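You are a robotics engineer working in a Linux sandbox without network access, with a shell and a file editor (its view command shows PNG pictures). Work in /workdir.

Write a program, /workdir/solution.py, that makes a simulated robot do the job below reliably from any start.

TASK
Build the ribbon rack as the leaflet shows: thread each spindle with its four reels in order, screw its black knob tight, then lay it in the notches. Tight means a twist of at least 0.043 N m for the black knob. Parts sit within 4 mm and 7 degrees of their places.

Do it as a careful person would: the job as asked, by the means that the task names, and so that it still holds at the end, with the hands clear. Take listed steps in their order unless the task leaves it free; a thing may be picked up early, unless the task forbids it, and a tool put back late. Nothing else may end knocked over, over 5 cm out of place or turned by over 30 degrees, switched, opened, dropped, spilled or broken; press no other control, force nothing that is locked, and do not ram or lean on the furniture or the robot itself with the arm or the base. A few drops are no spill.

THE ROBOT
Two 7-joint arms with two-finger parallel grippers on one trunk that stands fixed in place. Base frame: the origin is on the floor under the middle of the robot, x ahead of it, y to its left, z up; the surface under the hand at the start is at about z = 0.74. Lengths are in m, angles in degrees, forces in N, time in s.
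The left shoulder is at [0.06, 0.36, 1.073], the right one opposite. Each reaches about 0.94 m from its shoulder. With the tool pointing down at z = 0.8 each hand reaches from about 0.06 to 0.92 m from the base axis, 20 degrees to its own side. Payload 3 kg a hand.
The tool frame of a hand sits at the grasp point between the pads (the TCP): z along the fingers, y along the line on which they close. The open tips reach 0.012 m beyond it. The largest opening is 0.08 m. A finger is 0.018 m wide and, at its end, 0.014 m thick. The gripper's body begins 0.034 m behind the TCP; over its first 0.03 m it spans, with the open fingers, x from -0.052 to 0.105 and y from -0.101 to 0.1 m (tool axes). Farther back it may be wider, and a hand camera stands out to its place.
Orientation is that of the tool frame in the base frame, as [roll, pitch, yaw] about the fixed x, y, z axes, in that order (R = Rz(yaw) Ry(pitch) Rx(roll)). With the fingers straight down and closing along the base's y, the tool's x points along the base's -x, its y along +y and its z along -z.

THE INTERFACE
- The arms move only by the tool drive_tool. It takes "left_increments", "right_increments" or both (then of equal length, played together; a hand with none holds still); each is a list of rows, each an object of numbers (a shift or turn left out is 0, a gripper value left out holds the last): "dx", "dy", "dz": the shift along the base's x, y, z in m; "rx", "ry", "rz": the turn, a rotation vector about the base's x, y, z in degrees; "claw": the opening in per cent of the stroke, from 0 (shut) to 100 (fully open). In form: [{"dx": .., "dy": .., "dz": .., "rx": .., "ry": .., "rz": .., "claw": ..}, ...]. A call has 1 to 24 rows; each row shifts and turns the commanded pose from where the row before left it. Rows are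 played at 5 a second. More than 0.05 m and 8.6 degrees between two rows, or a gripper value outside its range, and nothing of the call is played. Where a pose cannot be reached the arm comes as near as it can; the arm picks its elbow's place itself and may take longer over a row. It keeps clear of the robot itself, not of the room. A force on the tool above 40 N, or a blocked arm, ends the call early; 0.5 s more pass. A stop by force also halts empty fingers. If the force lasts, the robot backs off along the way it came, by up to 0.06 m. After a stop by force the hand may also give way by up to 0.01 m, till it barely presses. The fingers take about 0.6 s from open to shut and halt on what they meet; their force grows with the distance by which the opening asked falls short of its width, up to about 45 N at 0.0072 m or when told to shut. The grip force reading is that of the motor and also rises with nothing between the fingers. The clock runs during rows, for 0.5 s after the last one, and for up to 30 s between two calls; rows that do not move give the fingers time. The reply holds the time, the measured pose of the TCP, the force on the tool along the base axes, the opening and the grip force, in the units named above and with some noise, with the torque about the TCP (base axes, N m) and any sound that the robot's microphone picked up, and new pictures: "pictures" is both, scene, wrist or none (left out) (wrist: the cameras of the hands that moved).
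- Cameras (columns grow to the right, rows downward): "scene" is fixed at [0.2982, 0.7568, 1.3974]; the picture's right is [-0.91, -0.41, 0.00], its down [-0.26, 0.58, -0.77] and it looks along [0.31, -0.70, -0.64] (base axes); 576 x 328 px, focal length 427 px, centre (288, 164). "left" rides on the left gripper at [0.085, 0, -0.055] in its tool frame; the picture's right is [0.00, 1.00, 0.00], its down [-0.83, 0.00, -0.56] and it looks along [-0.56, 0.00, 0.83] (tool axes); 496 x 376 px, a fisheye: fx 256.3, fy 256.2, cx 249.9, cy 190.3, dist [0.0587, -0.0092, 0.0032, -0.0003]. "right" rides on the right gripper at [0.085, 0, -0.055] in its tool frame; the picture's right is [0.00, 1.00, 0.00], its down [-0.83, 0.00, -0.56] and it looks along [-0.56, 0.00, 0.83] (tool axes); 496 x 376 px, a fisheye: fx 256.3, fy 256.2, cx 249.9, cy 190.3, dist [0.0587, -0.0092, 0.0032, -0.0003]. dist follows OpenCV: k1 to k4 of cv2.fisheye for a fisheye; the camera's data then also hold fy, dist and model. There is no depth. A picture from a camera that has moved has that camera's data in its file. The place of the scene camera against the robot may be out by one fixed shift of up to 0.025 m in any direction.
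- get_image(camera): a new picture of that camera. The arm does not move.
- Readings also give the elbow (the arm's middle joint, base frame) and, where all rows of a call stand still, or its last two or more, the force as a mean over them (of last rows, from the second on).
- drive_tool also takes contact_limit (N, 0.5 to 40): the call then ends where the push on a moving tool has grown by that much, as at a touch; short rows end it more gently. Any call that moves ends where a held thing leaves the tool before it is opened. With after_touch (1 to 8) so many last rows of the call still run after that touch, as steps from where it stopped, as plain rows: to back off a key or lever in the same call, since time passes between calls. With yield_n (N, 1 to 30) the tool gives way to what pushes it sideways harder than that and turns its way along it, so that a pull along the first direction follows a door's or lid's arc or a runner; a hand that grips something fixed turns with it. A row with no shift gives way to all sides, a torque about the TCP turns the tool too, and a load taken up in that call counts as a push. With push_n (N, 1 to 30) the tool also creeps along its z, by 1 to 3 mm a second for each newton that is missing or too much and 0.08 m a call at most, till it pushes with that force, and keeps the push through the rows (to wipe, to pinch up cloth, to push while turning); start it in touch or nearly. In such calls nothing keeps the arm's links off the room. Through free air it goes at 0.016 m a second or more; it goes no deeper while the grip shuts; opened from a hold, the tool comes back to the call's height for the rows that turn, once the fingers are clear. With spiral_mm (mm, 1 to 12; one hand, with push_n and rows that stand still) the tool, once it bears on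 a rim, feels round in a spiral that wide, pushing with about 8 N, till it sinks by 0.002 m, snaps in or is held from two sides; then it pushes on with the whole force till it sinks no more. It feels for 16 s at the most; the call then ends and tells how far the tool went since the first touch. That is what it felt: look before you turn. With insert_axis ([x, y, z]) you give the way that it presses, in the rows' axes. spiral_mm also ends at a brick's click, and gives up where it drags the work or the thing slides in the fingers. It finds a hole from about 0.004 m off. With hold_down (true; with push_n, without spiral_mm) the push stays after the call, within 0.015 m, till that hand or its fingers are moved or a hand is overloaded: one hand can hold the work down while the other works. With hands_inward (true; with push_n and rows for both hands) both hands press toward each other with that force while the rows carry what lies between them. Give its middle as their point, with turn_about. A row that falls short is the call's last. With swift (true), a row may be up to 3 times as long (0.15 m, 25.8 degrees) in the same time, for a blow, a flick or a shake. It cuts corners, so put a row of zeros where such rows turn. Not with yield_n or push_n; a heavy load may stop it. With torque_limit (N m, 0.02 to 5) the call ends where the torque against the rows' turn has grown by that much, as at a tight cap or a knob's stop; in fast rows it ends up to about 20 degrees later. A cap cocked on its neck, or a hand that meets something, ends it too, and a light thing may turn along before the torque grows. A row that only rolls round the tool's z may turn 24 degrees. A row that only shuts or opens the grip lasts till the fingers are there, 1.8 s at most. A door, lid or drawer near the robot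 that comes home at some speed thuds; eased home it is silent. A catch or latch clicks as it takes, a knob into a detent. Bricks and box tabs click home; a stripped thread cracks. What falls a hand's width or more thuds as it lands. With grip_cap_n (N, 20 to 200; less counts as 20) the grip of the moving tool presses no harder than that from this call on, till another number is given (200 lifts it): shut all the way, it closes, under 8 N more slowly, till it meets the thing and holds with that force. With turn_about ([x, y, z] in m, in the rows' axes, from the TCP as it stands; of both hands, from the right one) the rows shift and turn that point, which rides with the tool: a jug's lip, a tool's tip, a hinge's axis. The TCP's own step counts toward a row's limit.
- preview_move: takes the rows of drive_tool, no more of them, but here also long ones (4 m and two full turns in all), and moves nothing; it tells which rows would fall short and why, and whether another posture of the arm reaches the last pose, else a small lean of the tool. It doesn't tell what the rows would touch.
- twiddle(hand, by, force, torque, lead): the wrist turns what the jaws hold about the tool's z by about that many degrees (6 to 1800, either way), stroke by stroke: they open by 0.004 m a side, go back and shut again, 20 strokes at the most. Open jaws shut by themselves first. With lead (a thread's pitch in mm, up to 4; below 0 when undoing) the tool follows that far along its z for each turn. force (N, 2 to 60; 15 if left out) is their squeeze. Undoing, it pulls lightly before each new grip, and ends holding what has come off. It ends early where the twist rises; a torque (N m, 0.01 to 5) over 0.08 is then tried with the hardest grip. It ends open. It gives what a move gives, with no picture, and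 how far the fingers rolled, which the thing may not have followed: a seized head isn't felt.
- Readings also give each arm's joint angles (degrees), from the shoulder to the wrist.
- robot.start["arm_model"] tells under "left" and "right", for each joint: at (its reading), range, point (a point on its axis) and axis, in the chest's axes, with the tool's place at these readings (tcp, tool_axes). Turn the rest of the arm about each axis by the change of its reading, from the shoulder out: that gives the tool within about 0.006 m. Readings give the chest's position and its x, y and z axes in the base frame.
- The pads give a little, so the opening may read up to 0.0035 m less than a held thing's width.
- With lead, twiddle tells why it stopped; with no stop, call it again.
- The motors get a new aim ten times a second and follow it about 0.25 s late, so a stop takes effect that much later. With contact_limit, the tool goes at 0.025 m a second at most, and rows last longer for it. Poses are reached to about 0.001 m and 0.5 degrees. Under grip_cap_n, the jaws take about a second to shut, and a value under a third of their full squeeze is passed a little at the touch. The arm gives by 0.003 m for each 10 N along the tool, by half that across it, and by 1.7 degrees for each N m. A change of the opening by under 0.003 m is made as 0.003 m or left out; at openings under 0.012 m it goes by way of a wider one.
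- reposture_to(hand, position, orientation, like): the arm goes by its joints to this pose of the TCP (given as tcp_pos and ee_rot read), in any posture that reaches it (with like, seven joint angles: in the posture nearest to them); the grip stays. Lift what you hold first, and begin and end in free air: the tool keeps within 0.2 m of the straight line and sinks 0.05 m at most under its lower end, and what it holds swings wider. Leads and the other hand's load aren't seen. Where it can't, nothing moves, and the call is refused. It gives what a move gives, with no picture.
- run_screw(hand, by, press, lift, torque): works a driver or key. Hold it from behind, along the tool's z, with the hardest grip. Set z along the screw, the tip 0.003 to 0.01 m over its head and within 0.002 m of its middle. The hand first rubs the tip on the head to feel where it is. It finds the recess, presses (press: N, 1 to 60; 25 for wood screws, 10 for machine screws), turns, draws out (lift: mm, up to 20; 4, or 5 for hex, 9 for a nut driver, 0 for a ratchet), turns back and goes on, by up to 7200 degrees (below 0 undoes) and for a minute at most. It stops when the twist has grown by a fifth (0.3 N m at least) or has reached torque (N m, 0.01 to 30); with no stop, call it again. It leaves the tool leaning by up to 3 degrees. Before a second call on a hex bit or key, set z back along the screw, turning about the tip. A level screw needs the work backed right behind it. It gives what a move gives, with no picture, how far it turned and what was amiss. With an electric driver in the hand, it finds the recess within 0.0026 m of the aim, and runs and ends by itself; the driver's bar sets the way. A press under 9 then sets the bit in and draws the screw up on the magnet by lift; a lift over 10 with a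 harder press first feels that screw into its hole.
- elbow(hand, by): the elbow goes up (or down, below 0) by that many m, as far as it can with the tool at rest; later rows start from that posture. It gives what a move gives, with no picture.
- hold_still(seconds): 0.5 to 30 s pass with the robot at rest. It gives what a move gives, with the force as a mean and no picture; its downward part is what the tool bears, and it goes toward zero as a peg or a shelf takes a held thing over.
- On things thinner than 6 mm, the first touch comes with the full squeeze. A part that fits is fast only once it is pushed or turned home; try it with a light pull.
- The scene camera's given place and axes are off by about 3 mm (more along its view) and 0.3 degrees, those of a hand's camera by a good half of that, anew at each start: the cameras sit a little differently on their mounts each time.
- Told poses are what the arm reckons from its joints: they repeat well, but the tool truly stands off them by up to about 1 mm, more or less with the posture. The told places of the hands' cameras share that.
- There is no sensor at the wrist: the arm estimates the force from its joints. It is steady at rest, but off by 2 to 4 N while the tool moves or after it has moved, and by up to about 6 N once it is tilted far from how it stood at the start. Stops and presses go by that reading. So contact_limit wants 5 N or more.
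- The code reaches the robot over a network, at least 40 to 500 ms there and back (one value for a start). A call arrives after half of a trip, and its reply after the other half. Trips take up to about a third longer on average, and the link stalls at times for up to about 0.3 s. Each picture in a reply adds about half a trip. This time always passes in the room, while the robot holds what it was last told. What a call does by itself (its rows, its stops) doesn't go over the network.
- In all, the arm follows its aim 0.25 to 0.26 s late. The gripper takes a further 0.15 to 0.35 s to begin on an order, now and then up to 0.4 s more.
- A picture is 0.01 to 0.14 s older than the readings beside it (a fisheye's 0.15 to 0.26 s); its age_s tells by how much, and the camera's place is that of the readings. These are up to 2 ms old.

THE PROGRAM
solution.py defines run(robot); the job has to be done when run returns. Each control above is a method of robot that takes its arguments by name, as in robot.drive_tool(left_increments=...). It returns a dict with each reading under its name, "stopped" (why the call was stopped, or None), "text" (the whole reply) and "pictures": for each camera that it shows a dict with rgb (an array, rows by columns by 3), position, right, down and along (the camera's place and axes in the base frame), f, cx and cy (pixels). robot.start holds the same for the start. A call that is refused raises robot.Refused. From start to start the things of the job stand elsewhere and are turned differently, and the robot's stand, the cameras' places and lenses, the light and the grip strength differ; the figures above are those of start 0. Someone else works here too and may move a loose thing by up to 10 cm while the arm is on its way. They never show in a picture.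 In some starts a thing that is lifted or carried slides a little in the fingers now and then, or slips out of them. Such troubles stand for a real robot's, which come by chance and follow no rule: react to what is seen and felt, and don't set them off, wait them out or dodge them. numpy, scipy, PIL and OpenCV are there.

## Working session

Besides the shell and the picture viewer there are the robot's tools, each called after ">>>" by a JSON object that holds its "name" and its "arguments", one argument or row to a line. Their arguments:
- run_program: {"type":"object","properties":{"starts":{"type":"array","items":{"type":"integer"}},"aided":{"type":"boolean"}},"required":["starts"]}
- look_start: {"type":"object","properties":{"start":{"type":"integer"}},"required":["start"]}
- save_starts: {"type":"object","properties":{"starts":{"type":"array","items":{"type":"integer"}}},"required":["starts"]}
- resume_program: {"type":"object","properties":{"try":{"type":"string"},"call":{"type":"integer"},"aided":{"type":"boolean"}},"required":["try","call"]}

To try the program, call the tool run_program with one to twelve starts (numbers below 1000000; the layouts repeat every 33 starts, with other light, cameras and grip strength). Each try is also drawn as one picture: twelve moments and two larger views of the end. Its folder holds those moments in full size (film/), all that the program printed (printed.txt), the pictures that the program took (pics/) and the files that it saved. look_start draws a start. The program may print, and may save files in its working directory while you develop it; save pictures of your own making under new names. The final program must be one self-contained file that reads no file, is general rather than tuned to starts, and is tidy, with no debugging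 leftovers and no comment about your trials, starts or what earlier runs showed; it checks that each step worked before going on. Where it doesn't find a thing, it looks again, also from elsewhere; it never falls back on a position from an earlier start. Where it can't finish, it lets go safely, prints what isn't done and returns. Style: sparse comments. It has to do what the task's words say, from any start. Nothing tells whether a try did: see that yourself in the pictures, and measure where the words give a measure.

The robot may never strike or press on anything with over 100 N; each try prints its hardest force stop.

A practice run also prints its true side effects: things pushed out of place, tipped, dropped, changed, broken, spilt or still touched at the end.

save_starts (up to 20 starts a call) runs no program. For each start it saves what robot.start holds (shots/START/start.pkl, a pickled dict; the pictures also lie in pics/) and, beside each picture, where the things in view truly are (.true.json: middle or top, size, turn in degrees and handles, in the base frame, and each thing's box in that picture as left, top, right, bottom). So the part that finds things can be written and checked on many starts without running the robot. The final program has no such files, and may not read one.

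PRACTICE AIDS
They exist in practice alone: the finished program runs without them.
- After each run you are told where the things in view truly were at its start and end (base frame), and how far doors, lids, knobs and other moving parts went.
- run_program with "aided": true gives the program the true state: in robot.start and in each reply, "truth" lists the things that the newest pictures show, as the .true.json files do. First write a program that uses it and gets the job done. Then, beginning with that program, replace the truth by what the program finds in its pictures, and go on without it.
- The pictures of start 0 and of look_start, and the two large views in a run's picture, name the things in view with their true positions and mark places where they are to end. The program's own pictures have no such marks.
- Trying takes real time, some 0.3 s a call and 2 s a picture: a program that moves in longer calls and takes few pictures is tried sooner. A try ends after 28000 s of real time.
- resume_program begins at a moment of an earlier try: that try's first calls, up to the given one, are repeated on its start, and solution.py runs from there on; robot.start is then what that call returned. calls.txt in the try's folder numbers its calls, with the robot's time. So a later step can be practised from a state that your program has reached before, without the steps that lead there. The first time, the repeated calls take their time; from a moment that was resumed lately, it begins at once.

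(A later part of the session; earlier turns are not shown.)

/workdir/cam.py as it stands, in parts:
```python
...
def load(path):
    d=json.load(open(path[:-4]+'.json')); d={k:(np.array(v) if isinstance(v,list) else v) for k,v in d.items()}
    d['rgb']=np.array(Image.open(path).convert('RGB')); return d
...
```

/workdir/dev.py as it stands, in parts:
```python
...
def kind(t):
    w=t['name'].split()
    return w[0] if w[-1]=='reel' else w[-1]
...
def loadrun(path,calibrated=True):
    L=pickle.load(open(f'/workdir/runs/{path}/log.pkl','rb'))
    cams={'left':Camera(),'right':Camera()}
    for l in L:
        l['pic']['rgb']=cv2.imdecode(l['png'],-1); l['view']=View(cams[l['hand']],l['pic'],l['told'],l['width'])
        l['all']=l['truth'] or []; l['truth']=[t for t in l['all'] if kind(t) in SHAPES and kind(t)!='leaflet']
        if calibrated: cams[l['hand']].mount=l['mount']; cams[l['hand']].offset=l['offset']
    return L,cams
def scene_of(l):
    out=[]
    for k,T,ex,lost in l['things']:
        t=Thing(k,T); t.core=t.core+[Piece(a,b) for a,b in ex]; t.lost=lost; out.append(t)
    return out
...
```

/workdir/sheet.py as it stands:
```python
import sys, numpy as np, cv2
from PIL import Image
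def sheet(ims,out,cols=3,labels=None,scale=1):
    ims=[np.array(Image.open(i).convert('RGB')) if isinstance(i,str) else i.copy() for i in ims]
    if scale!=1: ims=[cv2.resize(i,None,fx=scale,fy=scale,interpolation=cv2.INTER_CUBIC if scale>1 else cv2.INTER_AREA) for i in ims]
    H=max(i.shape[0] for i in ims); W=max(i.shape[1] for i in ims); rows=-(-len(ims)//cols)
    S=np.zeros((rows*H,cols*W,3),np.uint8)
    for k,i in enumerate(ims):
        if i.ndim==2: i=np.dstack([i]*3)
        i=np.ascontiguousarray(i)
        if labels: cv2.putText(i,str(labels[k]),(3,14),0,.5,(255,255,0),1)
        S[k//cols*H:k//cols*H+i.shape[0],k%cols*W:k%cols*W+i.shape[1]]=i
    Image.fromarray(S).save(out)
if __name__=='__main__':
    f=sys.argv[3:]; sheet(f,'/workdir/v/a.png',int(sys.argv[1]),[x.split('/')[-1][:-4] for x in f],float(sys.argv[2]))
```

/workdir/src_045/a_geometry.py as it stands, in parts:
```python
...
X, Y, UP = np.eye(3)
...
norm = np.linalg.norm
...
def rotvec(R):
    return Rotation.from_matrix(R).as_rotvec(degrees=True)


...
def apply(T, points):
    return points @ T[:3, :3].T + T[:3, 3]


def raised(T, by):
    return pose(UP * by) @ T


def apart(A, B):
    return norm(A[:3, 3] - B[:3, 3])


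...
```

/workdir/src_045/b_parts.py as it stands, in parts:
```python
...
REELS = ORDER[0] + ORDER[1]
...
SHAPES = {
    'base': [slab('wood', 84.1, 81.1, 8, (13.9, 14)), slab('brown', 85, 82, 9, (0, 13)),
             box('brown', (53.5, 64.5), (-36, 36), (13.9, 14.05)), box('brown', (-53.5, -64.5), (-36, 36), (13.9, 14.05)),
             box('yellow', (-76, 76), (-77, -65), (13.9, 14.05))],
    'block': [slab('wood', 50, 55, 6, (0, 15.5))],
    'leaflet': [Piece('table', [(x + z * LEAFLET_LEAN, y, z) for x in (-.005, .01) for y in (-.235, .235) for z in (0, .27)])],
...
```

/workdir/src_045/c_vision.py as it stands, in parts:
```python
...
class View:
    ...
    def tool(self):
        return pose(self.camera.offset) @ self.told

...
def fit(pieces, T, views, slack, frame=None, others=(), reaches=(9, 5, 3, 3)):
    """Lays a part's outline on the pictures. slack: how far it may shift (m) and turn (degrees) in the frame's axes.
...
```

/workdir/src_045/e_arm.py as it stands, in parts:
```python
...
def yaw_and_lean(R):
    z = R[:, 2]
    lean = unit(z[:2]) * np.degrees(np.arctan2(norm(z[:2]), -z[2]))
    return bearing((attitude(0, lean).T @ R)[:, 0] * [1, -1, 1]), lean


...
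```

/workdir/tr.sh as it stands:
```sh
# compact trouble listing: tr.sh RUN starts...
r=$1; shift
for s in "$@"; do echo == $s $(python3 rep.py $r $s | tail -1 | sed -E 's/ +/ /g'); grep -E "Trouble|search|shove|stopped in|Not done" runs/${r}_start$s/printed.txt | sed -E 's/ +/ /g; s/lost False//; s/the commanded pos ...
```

>>> {"name": "run_program", "arguments": {
  "starts": [88,89,90,91,92,93,94,95],
  "aided": true
}}

```text
start 88: the program ran to its end; ended at 1667 s after 827 calls; force stops 0; side effects: none; picture: runs/045_start88/film.png
truly, at the start (base frame, m): rack base middle [0.68, -0.01, 0.747], turned -90.0 degrees; notched cheek middle [0.66, 0.196, 0.783], turned -106.0 degrees; notched cheek middle [0.646, 0.144, 0.783], turned -106.0 degrees; wooden spindle middle [0.721, 0.341, 0.807], turned -14.0 degrees; red ribbon reel middle [0.543, -0.001, 0.752], turned -103.0 degrees; orange ribbon reel middle [0.7, -0.443, 0.752], turned -68.0 degrees; yellow ribbon reel middle [0.626, -0.206, 0.752], turned 74.0 degrees; green ribbon reel middle [0.848, 0.025, 0.752], turned -45.0 degrees; wooden spindle middle [0.642, 0.322, 0.807], turned -86.0 degrees; teal ribbon reel middle [0.812, -0.204, 0.752], turned 89.0 degrees; blue ribbon reel middle [0.53, -0.34, 0.752], turned -158.0 degrees; purple ribbon reel middle [0.531, -0.209, 0.752], turned 37.0 degrees; pink ribbon reel middle [0.629, -0.336, 0.752], turned 17.0 degrees; black knob middle [0.546, 0.146, 0.755], turned 20.0 degrees; black knob middle [0.525, 0.212, 0.755], turned 0.0 degrees; cheek block middle [0.653, 0.17, 0.748], turned -106.0 degrees
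truly, at the end (base frame, m): rack base middle [0.68, -0.01, 0.747], turned -90.0 degrees; notched cheek middle [0.68, -0.068, 0.781], turned -90.0 degrees; notched cheek middle [0.679, 0.05, 0.781], turned 90.0 degrees; wooden spindle middle [0.713, 0.002, 0.796], turned -180.0 degrees; red ribbon reel middle [0.646, 0.027, 0.795], turned -180.0 degrees; orange ribbon reel middle [0.646, 0.002, 0.795], turned 180.0 degrees; yellow ribbon reel middle [0.646, -0.022, 0.795], turned 0.0 degrees; green ribbon reel middle [0.646, -0.046, 0.795], turned 0.0 degrees; wooden spindle middle [0.646, 0.002, 0.796], turned -180.0 degrees; teal ribbon reel middle [0.713, 0.027, 0.795], turned 0.0 degrees; blue ribbon reel middle [0.713, 0.001, 0.795], turned -180.0 degrees; purple ribbon reel middle [0.713, -0.023, 0.795], turned 0.0 degrees; pink ribbon reel middle [0.713, -0.047, 0.795], turned 0.0 degrees; black knob middle [0.714, -0.075, 0.796], turned 0.0 degrees; black knob middle [0.646, -0.075, 0.796], turned 0.0 degrees

start 89: the program ran to its end; ended at 1591 s after 890 calls; force stops 0; side effects: none; picture: runs/045_start89/film.png
truly, at the start (base frame, m): rack base middle [0.8, -0.004, 0.747], turned 115.0 degrees; notched cheek middle [0.831, 0.237, 0.783], turned -90.0 degrees; notched cheek middle [0.831, 0.183, 0.783], turned -90.0 degrees; wooden spindle middle [0.677, 0.275, 0.807], turned 138.0 degrees; red ribbon reel middle [0.859, -0.278, 0.752], turned -58.0 degrees; orange ribbon reel middle [0.699, -0.292, 0.752], turned 100.0 degrees; yellow ribbon reel middle [0.573, -0.02, 0.752], turned 106.0 degrees; green ribbon reel middle [0.8, -0.375, 0.752], turned -150.0 degrees; wooden spindle middle [0.626, 0.052, 0.807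], turned -78.0 degrees; teal ribbon reel middle [0.679, -0.375, 0.752], turned -146.0 degrees; blue ribbon reel middle [0.551, 0.086, 0.752], turned 152.0 degrees; purple ribbon reel middle [0.609, -0.209, 0.752], turned 175.0 degrees; pink ribbon reel middle [0.783, -0.18, 0.752], turned -22.0 degrees; black knob middle [0.615, 0.22, 0.755], turned -161.0 degrees; black knob middle [0.721, 0.204, 0.755], turned -34.0 degrees; cheek block middle [0.831, 0.21, 0.748], turned -90.0 degrees
truly, at the end (base frame, m): rack base middle [0.8, -0.004, 0.747], turned 115.0 degrees; notched cheek middle [0.775, 0.049, 0.781], turned -65.0 degrees; notched cheek middle [0.825, -0.057, 0.781], turned -65.0 degrees; wooden spindle middle [0.775, -0.031, 0.796], turned 25.0 degrees; red ribbon reel middle [0.845, -0.021, 0.795], turned -154.0 degrees; orange ribbon reel middle [0.835, 0.002, 0.795], turned -155.0 degrees; yellow ribbon reel middle [0.824, 0.024, 0.795], turned -155.0 degrees; green ribbon reel middle [0.814, 0.046, 0.795], turned -154.0 degrees; wooden spindle middle [0.835, 0.001, 0.796], turned -154.0 degrees; teal ribbon reel middle [0.786, -0.054, 0.795], turned -155.0 degrees; blue ribbon reel middle [0.776, -0.032, 0.795], turned -155.0 degrees; purple ribbon reel middle [0.765, -0.01, 0.795], turned -155.0 degrees; pink ribbon reel middle [0.755, 0.013, 0.795], turned 25.0 degrees; black knob middle [0.802, 0.071, 0.796], turned 25.0 degrees; black knob middle [0.742, 0.039, 0.796], turned -155.0 degrees

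start 90: the program ran to its end; ended at 1352 s after 822 calls; force stops 0; side effects: none; picture: runs/045_start90/film.png
truly, at the start (base frame, m): rack base middle [0.641, -0.014, 0.747], turned 176.0 degrees; notched cheek middle [0.776, 0.195, 0.783], turned -103.0 degrees; notched cheek middle [0.764, 0.143, 0.783], turned -103.0 degrees; wooden spindle middle [0.666, 0.254, 0.807], turned -165.0 degrees; red ribbon reel middle [0.66, -0.304, 0.752], turned -127.0 degrees; orange ribbon reel middle [0.717, -0.39, 0.752], turned 16.0 degrees; yellow ribbon reel middle [0.797, 0.032, 0.752], turned 165.0 degrees; green ribbon reel middle [0.711, -0.176, 0.752], turned -62.0 degrees; wooden spindle middle [0.61, 0.111, 0.807], turned -13.0 degrees; teal ribbon reel middle [0.51, -0.266, 0.752], turned 81.0 degrees; blue ribbon reel middle [0.533, -0.455, 0.752], turned -148.0 degrees; purple ribbon reel middle [0.568, -0.177, 0.752], turned -54.0 degrees; pink ribbon reel middle [0.812, -0.255, 0.752], turned -55.0 degrees; black knob middle [0.509, 0.019, 0.755], turned 133.0 degrees; black knob middle [0.568, 0.21, 0.755], turned -8.0 degrees; cheek block middle [0.77, 0.169, 0.748], turned -103.0 degrees
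truly, at the end (base frame, m): rack base middle [0.641, -0.014, 0.747], turned 176.0 degrees; notched cheek middle [0.699, -0.018, 0.781], turned 176.0 degrees; notched cheek middle [0.582, -0.009, 0.781], turned 176.0 degrees; wooden spindle middle [0.649, -0.048, 0.796], turned -94.0 degrees; red ribbon reel middle [0.68, 0.018, 0.795], turned -94.0 degrees; orange ribbon reel middle [0.656, 0.02, 0.795], turned -94.0 degrees; yellow ribbon reel middle [0.63, 0.022, 0.795], turned 86.0 degrees; green ribbon reel middle [0.605, 0.023, 0.795], turned -94.0 degrees; wooden spindle middle [0.655, 0.02, 0.796], turned -94.0 degrees; teal ribbon reel middle [0.675, -0.05, 0.795], turned -94.0 degrees; blue ribbon reel middle [0.648, -0.048, 0.795], turned 86.0 degrees; purple ribbon reel middle [0.624, -0.047, 0.795], turned 86.0 degrees; pink ribbon reel middle [0.6, -0.045, 0.795], turned -94.0 degrees; black knob middle [0.572, -0.043, 0.796], turned -94.0 degrees; black knob middle [0.578, 0.026, 0.796], turned -94.0 degrees

start 91: the program ran to its end; ended at 1334 s after 756 calls; force stops 0; side effects: none; picture: runs/045_start91/film.png
truly, at the start (base frame, m): rack base middle [0.686, 0.166, 0.747], turned -86.0 degrees; notched cheek middle [0.759, 0.36, 0.783], turned -90.0 degrees; notched cheek middle [0.758, 0.306, 0.783], turned -90.0 degrees; wooden spindle middle [0.518, 0.365, 0.807], turned 98.0 degrees; red ribbon reel middle [0.541, -0.168, 0.752], turned -90.0 degrees; orange ribbon reel middle [0.748, 0.005, 0.752], turned 49.0 degrees; yellow ribbon reel middle [0.511, -0.011, 0.752], turned 4.0 degrees; green ribbon reel middle [0.535, 0.193, 0.752], turned 72.0 degrees; wooden spindle middle [0.656, 0.323, 0.807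], turned -48.0 degrees; teal ribbon reel middle [0.642, -0.172, 0.752], turned -59.0 degrees; blue ribbon reel middle [0.621, -0.013, 0.752], turned 49.0 degrees; purple ribbon reel middle [0.737, -0.129, 0.752], turned 60.0 degrees; pink ribbon reel middle [0.824, 0.203, 0.752], turned 97.0 degrees; black knob middle [0.742, 0.424, 0.755], turned 49.0 degrees; black knob middle [0.855, 0.371, 0.755], turned -91.0 degrees; cheek block middle [0.759, 0.333, 0.748], turned -90.0 degrees
truly, at the end (base frame, m): rack base middle [0.686, 0.166, 0.747], turned -86.0 degrees; notched cheek middle [0.689, 0.107, 0.781], turned -86.0 degrees; notched cheek middle [0.683, 0.225, 0.781], turned -86.0 degrees; wooden spindle middle [0.719, 0.18, 0.796], turned 3.0 degrees; red ribbon reel middle [0.65, 0.201, 0.795], turned 3.0 degrees; orange ribbon reel middle [0.651, 0.175, 0.795], turned 3.0 degrees; yellow ribbon reel middle [0.652, 0.151, 0.795], turned 4.0 degrees; green ribbon reel middle [0.654, 0.126, 0.795], turned 3.0 degrees; wooden spindle middle [0.651, 0.176, 0.796], turned -177.0 degrees; teal ribbon reel middle [0.718, 0.205, 0.795], turned -176.0 degrees; blue ribbon reel middle [0.719, 0.178, 0.795], turned 3.0 degrees; purple ribbon reel middle [0.72, 0.154, 0.795], turned 3.0 degrees; pink ribbon reel middle [0.722, 0.13, 0.795], turned 3.0 degrees; black knob middle [0.655, 0.099, 0.796], turned -177.0 degrees; black knob middle [0.724, 0.103, 0.796], turned -176.0 degrees

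start 92: the program ran to its end; ended at 1424 s after 867 calls; force stops 0; side effects: none; picture: runs/045_start92/film.png
truly, at the start (base frame, m): rack base middle [0.662, 0.095, 0.747], turned 169.0 degrees; notched cheek middle [0.764, 0.334, 0.783], turned -93.0 degrees; notched cheek middle [0.761, 0.28, 0.783], turned -93.0 degrees; wooden spindle middle [0.834, 0.079, 0.807], turned 34.0 degrees; red ribbon reel middle [0.821, -0.06, 0.752], turned 61.0 degrees; orange ribbon reel middle [0.554, -0.243, 0.752], turned -92.0 degrees; yellow ribbon reel middle [0.658, -0.244, 0.752], turned -88.0 degrees; green ribbon reel middle [0.813, 0.157, 0.752], turned -154.0 degrees; wooden spindle middle [0.72, 0.452, 0.807], turned -180.0 degrees; teal ribbon reel middle [0.671, -0.06, 0.752], turned -74.0 degrees; blue ribbon reel middle [0.574, -0.098, 0.752], turned 82.0 degrees; purple ribbon reel middle [0.695, -0.15, 0.752], turned -149.0 degrees; pink ribbon reel middle [0.514, 0.082, 0.752], turned 42.0 degrees; black knob middle [0.663, 0.253, 0.755], turned 127.0 degrees; black knob middle [0.507, 0.211, 0.755], turned -18.0 degrees; cheek block middle [0.763, 0.307, 0.748], turned -93.0 degrees
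truly, at the end (base frame, m): rack base middle [0.662, 0.095, 0.747], turned 169.0 degrees; notched cheek middle [0.604, 0.107, 0.781], turned 169.0 degrees; notched cheek middle [0.72, 0.084, 0.781], turned 169.0 degrees; wooden spindle middle [0.679, 0.127, 0.796], turned -101.0 degrees; red ribbon reel middle [0.704, 0.122, 0.795], turned -101.0 degrees; orange ribbon reel middle [0.681, 0.127, 0.795], turned -101.0 degrees; yellow ribbon reel middle [0.657, 0.132, 0.795], turned 79.0 degrees; green ribbon reel middle [0.632, 0.136, 0.795], turned 79.0 degrees; wooden spindle middle [0.669, 0.06, 0.796], turned 79.0 degrees; teal ribbon reel middle [0.693, 0.055, 0.795], turned -101.0 degrees; blue ribbon reel middle [0.669, 0.06, 0.795], turned 79.0 degrees; purple ribbon reel middle [0.645, 0.065, 0.795], turned 79.0 degrees; pink ribbon reel middle [0.621, 0.069, 0.795], turned 79.0 degrees; black knob middle [0.594, 0.075, 0.796], turned -101.0 degrees; black knob middle [0.604, 0.142, 0.796], turned -101.0 degrees

start 93: the program ran to its end; ended at 1192 s after 751 calls; force stops 0; side effects: none; picture: runs/045_start93/film.png
truly, at the start (base frame, m): rack base middle [0.68, 0.201, 0.747], turned 11.0 degrees; notched cheek middle [0.763, 0.423, 0.783], turned -74.0 degrees; notched cheek middle [0.777, 0.371, 0.783], turned -74.0 degrees; wooden spindle middle [0.521, 0.243, 0.807], turned -160.0 degrees; red ribbon reel middle [0.648, -0.127, 0.752], turned 4.0 degrees; orange ribbon reel middle [0.857, -0.113, 0.752], turned 158.0 degrees; yellow ribbon reel middle [0.823, 0.005, 0.752], turned 45.0 degrees; green ribbon reel middle [0.833, 0.247, 0.752], turned 84.0 degrees; wooden spindle middle [0.655, 0.431, 0.807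], turned 170.0 degrees; teal ribbon reel middle [0.691, -0.206, 0.752], turned 141.0 degrees; blue ribbon reel middle [0.522, 0.115, 0.752], turned -156.0 degrees; purple ribbon reel middle [0.689, 0.06, 0.752], turned -96.0 degrees; pink ribbon reel middle [0.696, -0.029, 0.752], turned -107.0 degrees; black knob middle [0.54, 0.397, 0.755], turned 38.0 degrees; black knob middle [0.491, 0.326, 0.755], turned -45.0 degrees
truly, at the end (base frame, m): rack base middle [0.679, 0.202, 0.747], turned 11.0 degrees; notched cheek middle [0.737, 0.213, 0.781], turned -169.0 degrees; notched cheek middle [0.622, 0.19, 0.781], turned -169.0 degrees; wooden spindle middle [0.676, 0.166, 0.796], turned -79.0 degrees; red ribbon reel middle [0.651, 0.162, 0.795], turned 101.0 degrees; orange ribbon reel middle [0.677, 0.167, 0.795], turned -79.0 degrees; yellow ribbon reel middle [0.7, 0.171, 0.795], turned 101.0 degrees; green ribbon reel middle [0.724, 0.176, 0.795], turned 102.0 degrees; wooden spindle middle [0.661, 0.233, 0.796], turned 102.0 degrees; teal ribbon reel middle [0.636, 0.228, 0.795], turned 102.0 degrees; blue ribbon reel middle [0.66, 0.233, 0.795], turned 102.0 degrees; purple ribbon reel middle [0.684, 0.238, 0.795], turned -78.0 degrees; pink ribbon reel middle [0.708, 0.243, 0.795], turned -77.0 degrees; black knob middle [0.736, 0.248, 0.796], turned 102.0 degrees; black knob middle [0.751, 0.182, 0.796], turned 101.0 degrees; cheek block middle [0.77, 0.399, 0.748], turned -75.0 degrees

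start 94: the program ran to its end; ended at 1400 s after 894 calls; force stops 0; side effects: none; picture: runs/045_start94/film.png
truly, at the start (base frame, m): rack base middle [0.631, 0.044, 0.747], turned 169.0 degrees; notched cheek middle [0.665, 0.256, 0.783], turned -112.0 degrees; notched cheek middle [0.645, 0.206, 0.783], turned -112.0 degrees; wooden spindle middle [0.482, 0.072, 0.807], turned -168.0 degrees; red ribbon reel middle [0.544, -0.231, 0.752], turned -117.0 degrees; orange ribbon reel middle [0.647, -0.345, 0.752], turned 93.0 degrees; yellow ribbon reel middle [0.82, 0.004, 0.752], turned -15.0 degrees; green ribbon reel middle [0.791, -0.256, 0.752], turned -3.0 degrees; wooden spindle middle [0.798, 0.254, 0.807], turned -62.0 degrees; teal ribbon reel middle [0.611, -0.1, 0.752], turned -177.0 degrees; blue ribbon reel middle [0.819, -0.096, 0.752], turned 131.0 degrees; purple ribbon reel middle [0.808, -0.181, 0.752], turned 4.0 degrees; pink ribbon reel middle [0.698, -0.13, 0.752], turned -27.0 degrees; black knob middle [0.502, 0.216, 0.755], turned 62.0 degrees; black knob middle [0.794, 0.082, 0.755], turned 165.0 degrees; cheek block middle [0.655, 0.231, 0.748], turned -112.0 degrees
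truly, at the end (base frame, m): rack base middle [0.631, 0.045, 0.747], turned 169.0 degrees; notched cheek middle [0.574, 0.061, 0.786], turned 168.0 degrees; notched cheek middle [0.689, 0.034, 0.781], turned 169.0 degrees; wooden spindle middle [0.65, 0.077, 0.8], turned 158.0 degrees; red ribbon reel middle [0.675, 0.072, 0.797], turned -95.0 degrees; orange ribbon reel middle [0.652, 0.077, 0.799], turned 79.0 degrees; yellow ribbon reel middle [0.626, 0.082, 0.801], turned 76.0 degrees; green ribbon reel middle [0.602, 0.087, 0.802], turned -24.0 degrees; wooden spindle middle [0.637, 0.011, 0.797], turned -103.0 degrees; teal ribbon reel middle [0.661, 0.006, 0.796], turned 80.0 degrees; blue ribbon reel middle [0.637, 0.011, 0.796], turned 82.0 degrees; purple ribbon reel middle [0.613, 0.016, 0.797], turned 77.0 degrees; pink ribbon reel middle [0.589, 0.022, 0.797], turned -100.0 degrees; black knob middle [0.575, 0.093, 0.805], turned 81.0 degrees; black knob middle [0.562, 0.027, 0.798], turned -101.0 degrees

start 95: the program ran to its end; ended at 1395 s after 836 calls; force stops 0; side effects: none; picture: runs/045_start95/film.png
truly, at the start (base frame, m): rack base middle [0.672, 0.094, 0.747], turned 120.0 degrees; notched cheek middle [0.776, 0.325, 0.783], turned -123.0 degrees; notched cheek middle [0.747, 0.28, 0.783], turned -123.0 degrees; wooden spindle middle [0.629, 0.328, 0.807], turned -2.0 degrees; red ribbon reel middle [0.508, -0.191, 0.752], turned -10.0 degrees; orange ribbon reel middle [0.572, -0.319, 0.752], turned -77.0 degrees; yellow ribbon reel middle [0.604, -0.126, 0.752], turned 121.0 degrees; green ribbon reel middle [0.524, -0.096, 0.752], turned -15.0 degrees; wooden spindle middle [0.547, 0.274,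 0.807], turned -100.0 degrees; teal ribbon reel middle [0.882, -0.166, 0.752], turned 95.0 degrees; blue ribbon reel middle [0.515, 0.135, 0.752], turned -7.0 degrees; purple ribbon reel middle [0.728, -0.157, 0.752], turned -3.0 degrees; pink ribbon reel middle [0.788, -0.079, 0.752], turned 142.0 degrees; black knob middle [0.502, 0.072, 0.755], turned 158.0 degrees; black knob middle [0.529, 0.376, 0.755], turned -90.0 degrees; cheek block middle [0.762, 0.303, 0.748], turned -123.0 degrees
truly, at the end (base frame, m): rack base middle [0.672, 0.094, 0.747], turned 120.0 degrees; notched cheek middle [0.701, 0.044, 0.781], turned 120.0 degrees; notched cheek middle [0.643, 0.146, 0.781], turned 120.0 degrees; wooden spindle middle [0.649, 0.067, 0.796], turned -150.0 degrees; red ribbon reel middle [0.72, 0.079, 0.795], turned -150.0 degrees; orange ribbon reel middle [0.707, 0.102, 0.795], turned -150.0 degrees; yellow ribbon reel middle [0.694, 0.123, 0.795], turned 30.0 degrees; green ribbon reel middle [0.683, 0.144, 0.795], turned -150.0 degrees; wooden spindle middle [0.707, 0.101, 0.796], turned -150.0 degrees; teal ribbon reel middle [0.661, 0.045, 0.795], turned -151.0 degrees; blue ribbon reel middle [0.648, 0.068, 0.795], turned 30.0 degrees; purple ribbon reel middle [0.636, 0.089, 0.795], turned 30.0 degrees; pink ribbon reel middle [0.624, 0.11, 0.795], turned -150.0 degrees; black knob middle [0.669, 0.168, 0.796], turned -150.0 degrees; black knob middle [0.61, 0.134, 0.796], turned -150.0 degrees
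```

```bash
cd /workdir; cp final_042.py solution.py; bash tr.sh 045 88 89 90 91 92 93 94 95
```

```text
== 88 end cheekx2 [-1. -1. 0.] spindlex2 [ 0. -1. 0.5] reelx8 [ 1. -1. -0.5] knobx2 [-0.5 -0. 0.5]
TEST dropped the front spindle (5 parts) at [0.645 0.069 0.898] row 7.|#78 search spindle  [0.6466 0.0771 0.8154] tilt 86|TEST dropped the back spindle (5 parts) at [0.714 0.07 0.899] row 8.|#143 search spindle  [0.7132 0.0683 0.7945] tilt 90|
== 89 end cheekx2 [0.4 0.3 0. ] spindlex2 [-1.9 0.2 0.5] reelx8 [ 3.4 0.4 -0.5] knobx2 [-2. 0.5 0.5]
the red reel is not where it was.|#44 search red  [ 0.9027 -0.2072 0.74 ] tilt 0|TEST dropped the front spindle (5 parts) at [ 0.865 -0.061 0.875] row 0.|#98 search spindle  [ 0.8651 -0.0576 0.7941] tilt 90|TEST dropped the back spindle (5 parts) at [ 0.802 -0.09 0.874] row 0.|#156 search spindle  [ 0.8046 -0.0919 0.7952] tilt 90|
== 90 end cheekx2 [ 0.9 -0.9 0. ] spindlex2 [ 1.6 -0.9 0.5] reelx8 [ 2.7 -1.1 -0.5] knobx2 [ 1.3 -1.5 0.5]
TEST dropped the front spindle (5 parts) at [ 0.714 -0.179 0.851] row 4.|#78 search spindle  [ 0.6998 -0.2043 0.7651] tilt 90|TEST dropped the back spindle (5 parts) at [ 0.718 -0.073 0.873] row 12.|#139 search spindle  [ 0.6311 -0.4829 0.7651] tilt 90|
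== 91 end cheekx2 [ 0.1 -1.1 0. ] spindlex2 [-0.4 -0.2 0.5] reelx8 [ 2.4 -1. -0.5] knobx2 [-0.8 -1.6 0.5]
the cheek catches on its way down.|
== 92 end cheekx2 [ 0.2 -0.7 0. ] spindlex2 [-1.5 -1. 0.5] reelx8 [-2.1 -1.4 -0.5] knobx2 [-2.6 -1.4 0.5]
 [164]  ['stopped in row 4 (right hand); |the orange reel slipped out.|#46 search orange  [ 0.5548 -0.2421 0.74 ] tilt 0|TEST dropped the front spindle (5 parts) at [0.784 0.098 0.868] row 9.|#94 search spindle  [0.8631 0.0289 0.7651] tilt 90|TEST dropped the back spindle (5 parts) at [ 0.739 -0.19 0.821] row 5.|#153 search spindle  [ 0.6814 -0.1538 0.7651] tilt 90|
== 93 end cheekx2 [ 0.8 -0.9 0. ] spindlex2 [ 2.2 -0.8 0.5] reelx8 [ 3.4 0.7 -0.5] knobx2 [1.4 0.6 0.5]
TEST dropped the back spindle (5 parts) at [0.719 0.134 0.865] row 4.|#123 search spindle  [0.7614 0.0833 0.7651] tilt 90|
== 94 end cheekx2 [-0. -4.8 5. ] spindlex2 [-0.5 -1.8 4.5] reelx8 [-2.5 -3.4 6.5] knobx2 [-1.4 -3.2 9.5]
the cheek catches on its way down.|the front spindle catches on its way down.|TEST dropped the back spindle (5 parts) at [ 0.734 -0.042 0.866] row 8.|#147 search spindle  [ 0.8278 -0.0866 0.7651] tilt 90|
== 95 end cheekx2 [ 1.2 -0.9 0. ] spindlex2 [ 0.6 -0.6 0.5] reelx8 [ 2.1 -0.5 -0.5] knobx2 [ 0.1 -0.4 0.5]
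the teal reel is not where it was.|#85 search teal  [ 0.8242 -0.1366 0.74 ] tilt 0|TEST dropped the back spindle (5 parts) at [0.682 0.008 0.875] row 6.|#138 search spindle  [ 0.7373 -0.0914 0.7528] tilt 59|
```

```bash
cd /workdir; grep -n -B14 -A14 "cheek catches" runs/045_start94/printed.txt | cut -c1-150; echo; grep -B8 -A8 "cheek catches" runs/045_start91/printed.txt | cut -c1-150; grep -c "cheek catches" runs/*/printed.txt | grep -v ":0"
```

```text
2-    #14 g/pick cheek q 0.88 moved [0.6 0.9 0. ] err [ 0.2 -0.  -0.2]
3-[67] #15 t117 pick cheek left lean 0 cost 0.0 w 0.0091
4-    #16 grasp cheek q 0.89 moved [-0.2 -0.1  2.1] [0.  0.5 0.1] err [ 0.  -1.9 -1.5]
5-    #16 lower/hover base q 0.82 moved [ 0.6 -0.2  0. ] err [0.2 0.1 0. ]
6-[75] #16 t127 lower cheek at [0.6896 0.0322 0.7443] dz -1.7 F [1.6 0.1 3.6] err [ 0.7 -1.6 -1.7]
7-[79] #17 t131 seated cheek True q 0.75
8-    #18 g/pick cheek q 0.92 moved [0.8 1.1 0. ] err [ 0.6  0.2 -0.2]
9-[88] #19 t142 pick cheek left lean 0 cost 1.0 w 0.0091
10-    #20 grasp cheek q 0.88 moved [-2.3  0.1  0.4] [ 0.  -0.2 -0. ] err [ 0.  -3.1 -0.9]
11-    #20 lower/hover base q 0.83 moved [-0.4  0.4  0. ] err [-0.1 -0.5  0. ]
12-    #21 grasp cheek q 0.88 moved [-0.4 -0.   1.3] [ 0.   0.1 -0. ] err [ 0.6 -2.7 -2. ]
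13-    #21 lower/hover base q 0.84 moved [0.3 0.3 0. ] err [ 0.2 -0.1  0. ]
14-    #22 grasp cheek q 0.88 moved [-0.2 -0.   1. ] [ 0.   0.1 -0. ] err [-0.2 -3.8 -3.6]
15-    #22 lower/hover base q 0.84 moved [0. 0. 0.] err [ 0.2 -0.1  0. ]
16:Trouble: the cheek catches on its way down.
17-    [129] elbow [ 0.5 12.5 29.8] -> [ 44.5   8.1 -14.5] 
18-    [135] elbow [ 67.8  18.9 -32.2] -> [39.9 12.7 -2. ] 
19-    #30 grasp cheek q 0.85 moved [-0.3  0.  -0.1] [-0.   0.1  0.1] err [ 0.2 -4.  -3.4]
20-    #30 lower/hover base q 0.84 moved [0.3 0.  0. ] err [ 0.2 -0.2  0. ]
21-    #31 grasp cheek q 0.88 moved [ 0.1 -0.1  0.6] [ 0.1  0.1 -0. ] err [ 0.7 -4.2 -3.6]
22-    #31 lower/hover base q 0.85 moved [ 0.2 -0.2  0. ] err [ 0.4 -0.4  0. ]
23-    #32 grasp cheek q 0.87 moved [-0.4  0.   1.7] [-0.  -0.4  0. ] err [-0.1 -3.5 -5.8]
24-    #32 lower/hover base q 0.84 moved [-0.2  0.3  0. ] err [ 0.1 -0.1  0. ]
25-[167] #32 t239 lower cheek at [0.5751 0.0565 0.7482] dz 2.2 F [0.3 1.1 1. ] err [-0.2 -3.5 -5.8]
26-[171] #33 t243 seated cheek True q 0.75
27-    #34 g/pick spindle q 0.93 moved [0.4 0.5 0. ] err [ 0.   0.3 -0. ]
28-[181] #35 t254 pick spindle left lean 0 cost 0.0 w 0.0101
29-    #36 grasp spindle q 0.92 moved [-0.5  0.2  1.1] [-0.2  0.2  0. ] err [-0.1 -0.9 -1.1]
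30-[190] #36 t265 lower spindle at [ 0.6104 -0.1794  0.7386] dz -1.4 F [1.7 1.3 3.1] err [ 0.3 -1.2 -1.4]

    #14 g/pick cheek q 0.78 moved [0.5 0.7 0. ] err [ 0.1  0.4 -0.2]
[65] #15 t137 pick cheek left lean 0 cost 0.0 w 0.009
    #16 grasp cheek q 0.93 moved [0.  0.  0.9] [-0.   0.5  0. ] err [ 0.5  0.9 -0.9]
    #16 lower/hover base q 0.84 moved [0.1 0.4 0. ] err [ 0.   0.6 -0. ]
    #17 grasp cheek q 0.92 moved [0.5 0.  0.2] [-0.   0.6  0. ] err [ 0.9  0.4 -0.9]
    #17 lower/hover base q 0.84 moved [ 0.2 -0.1  0. ] err [ 0.2  0.5 -0. ]
    #18 grasp cheek q 0.91 moved [ 0.7  0.  -0.1] [-0.   0.6 -0. ] err [ 0.4 -0.  -0.6]
    #18 lower/hover base q 0.85 moved [ 0. -0.  0.] err [ 0.2  0.5 -0. ]
Trouble: the cheek catches on its way down.
    #26 grasp cheek q 0.91 moved [ 0.6  0.  -0. ] [-0.   0.6 -0. ] err [ 1.4  0.9 -0.8]
    #26 lower/hover base q 0.85 moved [0.4 0.5 0. ] err [ 0.3  0.7 -0. ]
    #27 grasp cheek q 0.90 moved [ 0.3  0.  -0.2] [-0.   0.3 -0. ] err [ 0.9 -0.  -0.8]
    #27 lower/hover base q 0.87 moved [ 0.1 -0.6  0. ] err [ 0.4  0.1 -0. ]
[133] #27 t235 lower cheek at [0.6898 0.1068 0.745 ] dz -1.0 F [2.2 0.  3.2] err [ 0.9  0.8 -1. ]
[137] #28 t239 seated cheek True q 0.96
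    #29 g/pick cheek q 0.93 moved [0.3 0.6 0. ] err [ 0.8  0.4 -0.2]
[149] #30 t255 pick cheek left lean 0 cost 1.0 w 0.009
runs/033_start52/printed.txt:1
runs/033_start57/printed.txt:9
runs/045_start91/printed.txt:1
runs/045_start94/printed.txt:1
```

```bash
cd /workdir; cat > t35.py <<'E'
from dev import *
out=[]
runs=[d[5:-8] for d in sorted(glob.glob('runs/0[234]*/log.pkl')) if d[5:8] in ('024','031','035','036','045','021')][int(sys.argv[1])::2]
for r in runs:
    try: L,_=loadrun(r)
    except Exception as e: print(r,e); continue
    for n,l in enumerate(L):
        if l['held'] is None or 'hover' not in l['tag'] or 'hover' in L[n-1]['tag'] or not l['truth']: continue
        S=scene_of(l); t=S[l['held']]; v=l['view']; v.camera.mount=l['mount']; v.camera.offset=l['offset']
        mid=UP*{'cheek':.035,'spindle':.067,'knob':.0155}.get(t.kind,.012)
        tr=[x for x in l['truth'] if kind(x)==t.kind]
        if not tr: continue
        c=min((np.array(x['centre']) for x in tr),key=lambda c:norm(c-apply(t.T,mid)))
        oth=[x.body for x in S if x is not t and not x.lost and x.kind!='leaflet' and apart(x.T,t.T)<.3]
        res={'none':(t.T,0)}
        for name,slack,frame in (('free',(.003,.0005,.004,.3,2,.5),v.tool),('grav',(0,0,.004,0,0,0),None),('tight',(.0003,.0003,.004,.3,2,.5),v.tool)):
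            best=(-1,None)
            for drop in (0,.005,.01,.016):
                T,q=fit(t.pieces,raised(t.T,-drop),[v],slack,frame,oth)
                if q>best[0]+.03: best=q,T
                if best[0]>.8: break
            res[name]=best[1],best[0]
        k='reel' if t.kind in REELS else t.kind+'+'*(len(t.core)>len(SHAPES[t.kind]))
        out.append((r,n,k,norm(yaw_and_lean(v.tool[:3,:3])[1]),L[n-1]['tag'],{a:((apply(T,mid)-c)@v.tool[:3,:3]*1e3,q,rotvec(v.tool[:3,:3].T@T[:3,:3]@t.T[:3,:3].T@v.tool[:3,:3])) for a,(T,q) in res.items()}))
pickle.dump(out,open(f'/tmp/g{sys.argv[1]}.pkl','wb'))
E
(timeout 570 python3 t35.py 0 & timeout 570 python3 t35.py 1; wait); cat > t36.py <<'E'
import pickle,numpy as np
np.set_printoptions(precision=2,suppress=True,linewidth=160)
O=sum((pickle.load(open(f'/tmp/g{i}.pkl','rb')) for i in (0,1)),[])
for k in ('cheek','reel','knob','spindle','spindle+'):
  for h in (0,1):
    A=[o for o in O if o[2]==k and ('hand_over' in o[4])==h]
    if not A: continue
    print(k,'handed'*h,len(A))
    for a in A[0][5]:
        E=np.array([o[5][a][0] for o in A]); q=np.array([o[5][a][1] for o in A])
        print('   %-5s'%a,'mean',E.mean(0),'p90',np.percentile(abs(E),90,0),'max',abs(E).max(0),'q',np.percentile(q,[0,10,50]))
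E
python3 t36.py
```

```text
cheek  70
   none  mean [-0.57  0.36  0.2 ] p90 [1.33 0.85 0.65] max [3.49 1.45 6.28] q [0. 0. 0.]
   free  mean [-0.77  0.35  1.41] p90 [1.52 0.85 2.27] max [3.85 1.41 9.74] q [0.73 0.89 0.92]
   grav  mean [-0.57  0.36  0.9 ] p90 [1.32 0.85 1.69] max [3.48 1.44 6.14] q [0.6  0.86 0.92]
   tight mean [-0.6   0.35  1.09] p90 [1.31 0.84 1.96] max [3.48 1.42 6.04] q [0.59 0.87 0.92]
cheek handed 9
   none  mean [-0.39  0.01 -0.22] p90 [1.19 0.78 0.99] max [1.72 1.02 1.13] q [0. 0. 0.]
   free  mean [-1.03  0.3   0.45] p90 [1.48 0.86 0.88] max [2.3  0.95 1.19] q [0.82 0.82 0.91]
   grav  mean [-0.28  0.01  0.84] p90 [0.87 0.78 3.62] max [ 1.69  1.02 12.6 ] q [0.37 0.5  0.79]
   tight mean [-0.57  0.26 -0.21] p90 [1.32 0.9  1.07] max [1.89 0.9  1.11] q [0.82 0.84 0.9 ]
reel  269
   none  mean [0.08 0.28 0.04] p90 [1.16 0.85 0.6 ] max [2.03 1.27 1.5 ] q [0. 0. 0.]
   free  mean [ 0.71  0.27 -0.22] p90 [1.5  0.82 0.78] max [2.19 1.27 2.18] q [0.35 0.91 0.94]
   grav  mean [0.08 0.28 0.12] p90 [1.16 0.86 0.59] max [2.86 1.27 1.3 ] q [0.34 0.85 0.91]
   tight mean [0.2  0.28 0.06] p90 [1.08 0.85 0.57] max [2.08 1.25 1.09] q [0.35 0.86 0.92]
knob  79
   none  mean [-0.01  0.22 -0.01] p90 [1.08 0.97 0.6 ] max [3.88 1.36 2.56] q [0. 0. 0.]
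   free  mean [-0.67  0.24  0.51] p90 [1.46 0.97 1.12] max [4.58 1.38 4.05] q [0.52 0.88 0.94]
   grav  mean [-0.01  0.22  0.13] p90 [1.11 0.97 0.66] max [3.89 1.36 1.05] q [0.31 0.81 0.92]
   tight mean [-0.12  0.23  0.2 ] p90 [1.01 0.97 0.75] max [3.88 1.39 2.1 ] q [0.31 0.84 0.93]
spindle  62
   none  mean [-0.01  0.13  0.05] p90 [0.91 0.61 0.5 ] max [1.55 1.17 0.8 ] q [0. 0. 0.]
   free  mean [-0.29  0.14  0.32] p90 [1.12 0.53 0.95] max [1.97 1.29 1.6 ] q [0.82 0.89 0.92]
   grav  mean [-0.01  0.13  0.09] p90 [0.91 0.61 0.59] max [1.55 1.17 1.12] q [0.78 0.87 0.91]
   tight mean [-0.03  0.14  0.15] p90 [0.88 0.57 0.75] max [1.45 1.28 1.46] q [0.82 0.88 0.92]
spindle handed 3
   none  mean [-0.05 -0.34  1.02] p90 [0.35 0.55 1.25] max [0.37 0.61 1.33] q [0. 0. 0.]
   free  mean [-0.37 -0.11  0.54] p90 [0.76 0.35 1.13] max [0.87 0.41 1.29] q [0.9  0.91 0.92]
   grav  mean [-0.08 -0.34  0.35] p90 [0.3  0.55 0.76] max [0.3  0.61 0.85] q [0.86 0.87 0.9 ]
   tight mean [-0.02 -0.13  0.25] p90 [0.38 0.37 0.72] max [0.41 0.43 0.84] q [0.9  0.91 0.92]
spindle+  14
   none  mean [-0.67  0.28 -1.17] p90 [2.39 0.77 1.7 ] max [4.01 1.5  2.06] q [0. 0. 0.]
   free  mean [-0.82  0.37 -0.17] p90 [1.8  0.76 0.96] max [2.39 1.07 1.95] q [0.59 0.6  0.69]
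   grav  mean [-0.68  0.28  0.28] p90 [2.25 0.77 1.81] max [4.25 1.49 3.96] q [0.21 0.27 0.42]
   tight mean [-0.78  0.34  0.05] p90 [2.14 0.87 1.55] max [2.62 1.02 2.02] q [0.34 0.54 0.67]
spindle+ handed 47
   none  mean [-3.17  0.07 -2.09] p90 [4.05 0.64 2.79] max [7.99 0.89 7.15] q [0. 0. 0.]
   free  mean [-0.25  0.21 -0.21] p90 [0.95 0.83 1.3 ] max [2.15 1.04 1.83] q [0.55 0.58 0.64]
   grav  mean [-3.16  0.12  2.52] p90 [4.05 0.68 3.62] max [7.97 2.2  4.8 ] q [0.19 0.23 0.27]
   tight mean [-3.24  0.13  1.21] p90 [4.26 0.74 1.94] max [7.96 0.87 3.32] q [0.27 0.37 0.46]
```

```bash
cd /workdir && md5sum solution.py final_042.py && wc -l src/*.py && diff -rq src src_045; ls runs | tail -12
```

```text
99dab93180284c0e827a1a80504b8a18  solution.py
99dab93180284c0e827a1a80504b8a18  final_042.py
  123 src/a_geometry.py
   68 src/b_parts.py
  183 src/c_vision.py
   95 src/d_search.py
  170 src/e_arm.py
  186 src/f_plan.py
  427 src/g_handling.py
  281 src/h_job.py
 1533 total
042_start86
042_start87
043_start86
044_start80
045_start88
045_start89
045_start90
045_start91
045_start92
045_start93
045_start94
045_start95
```

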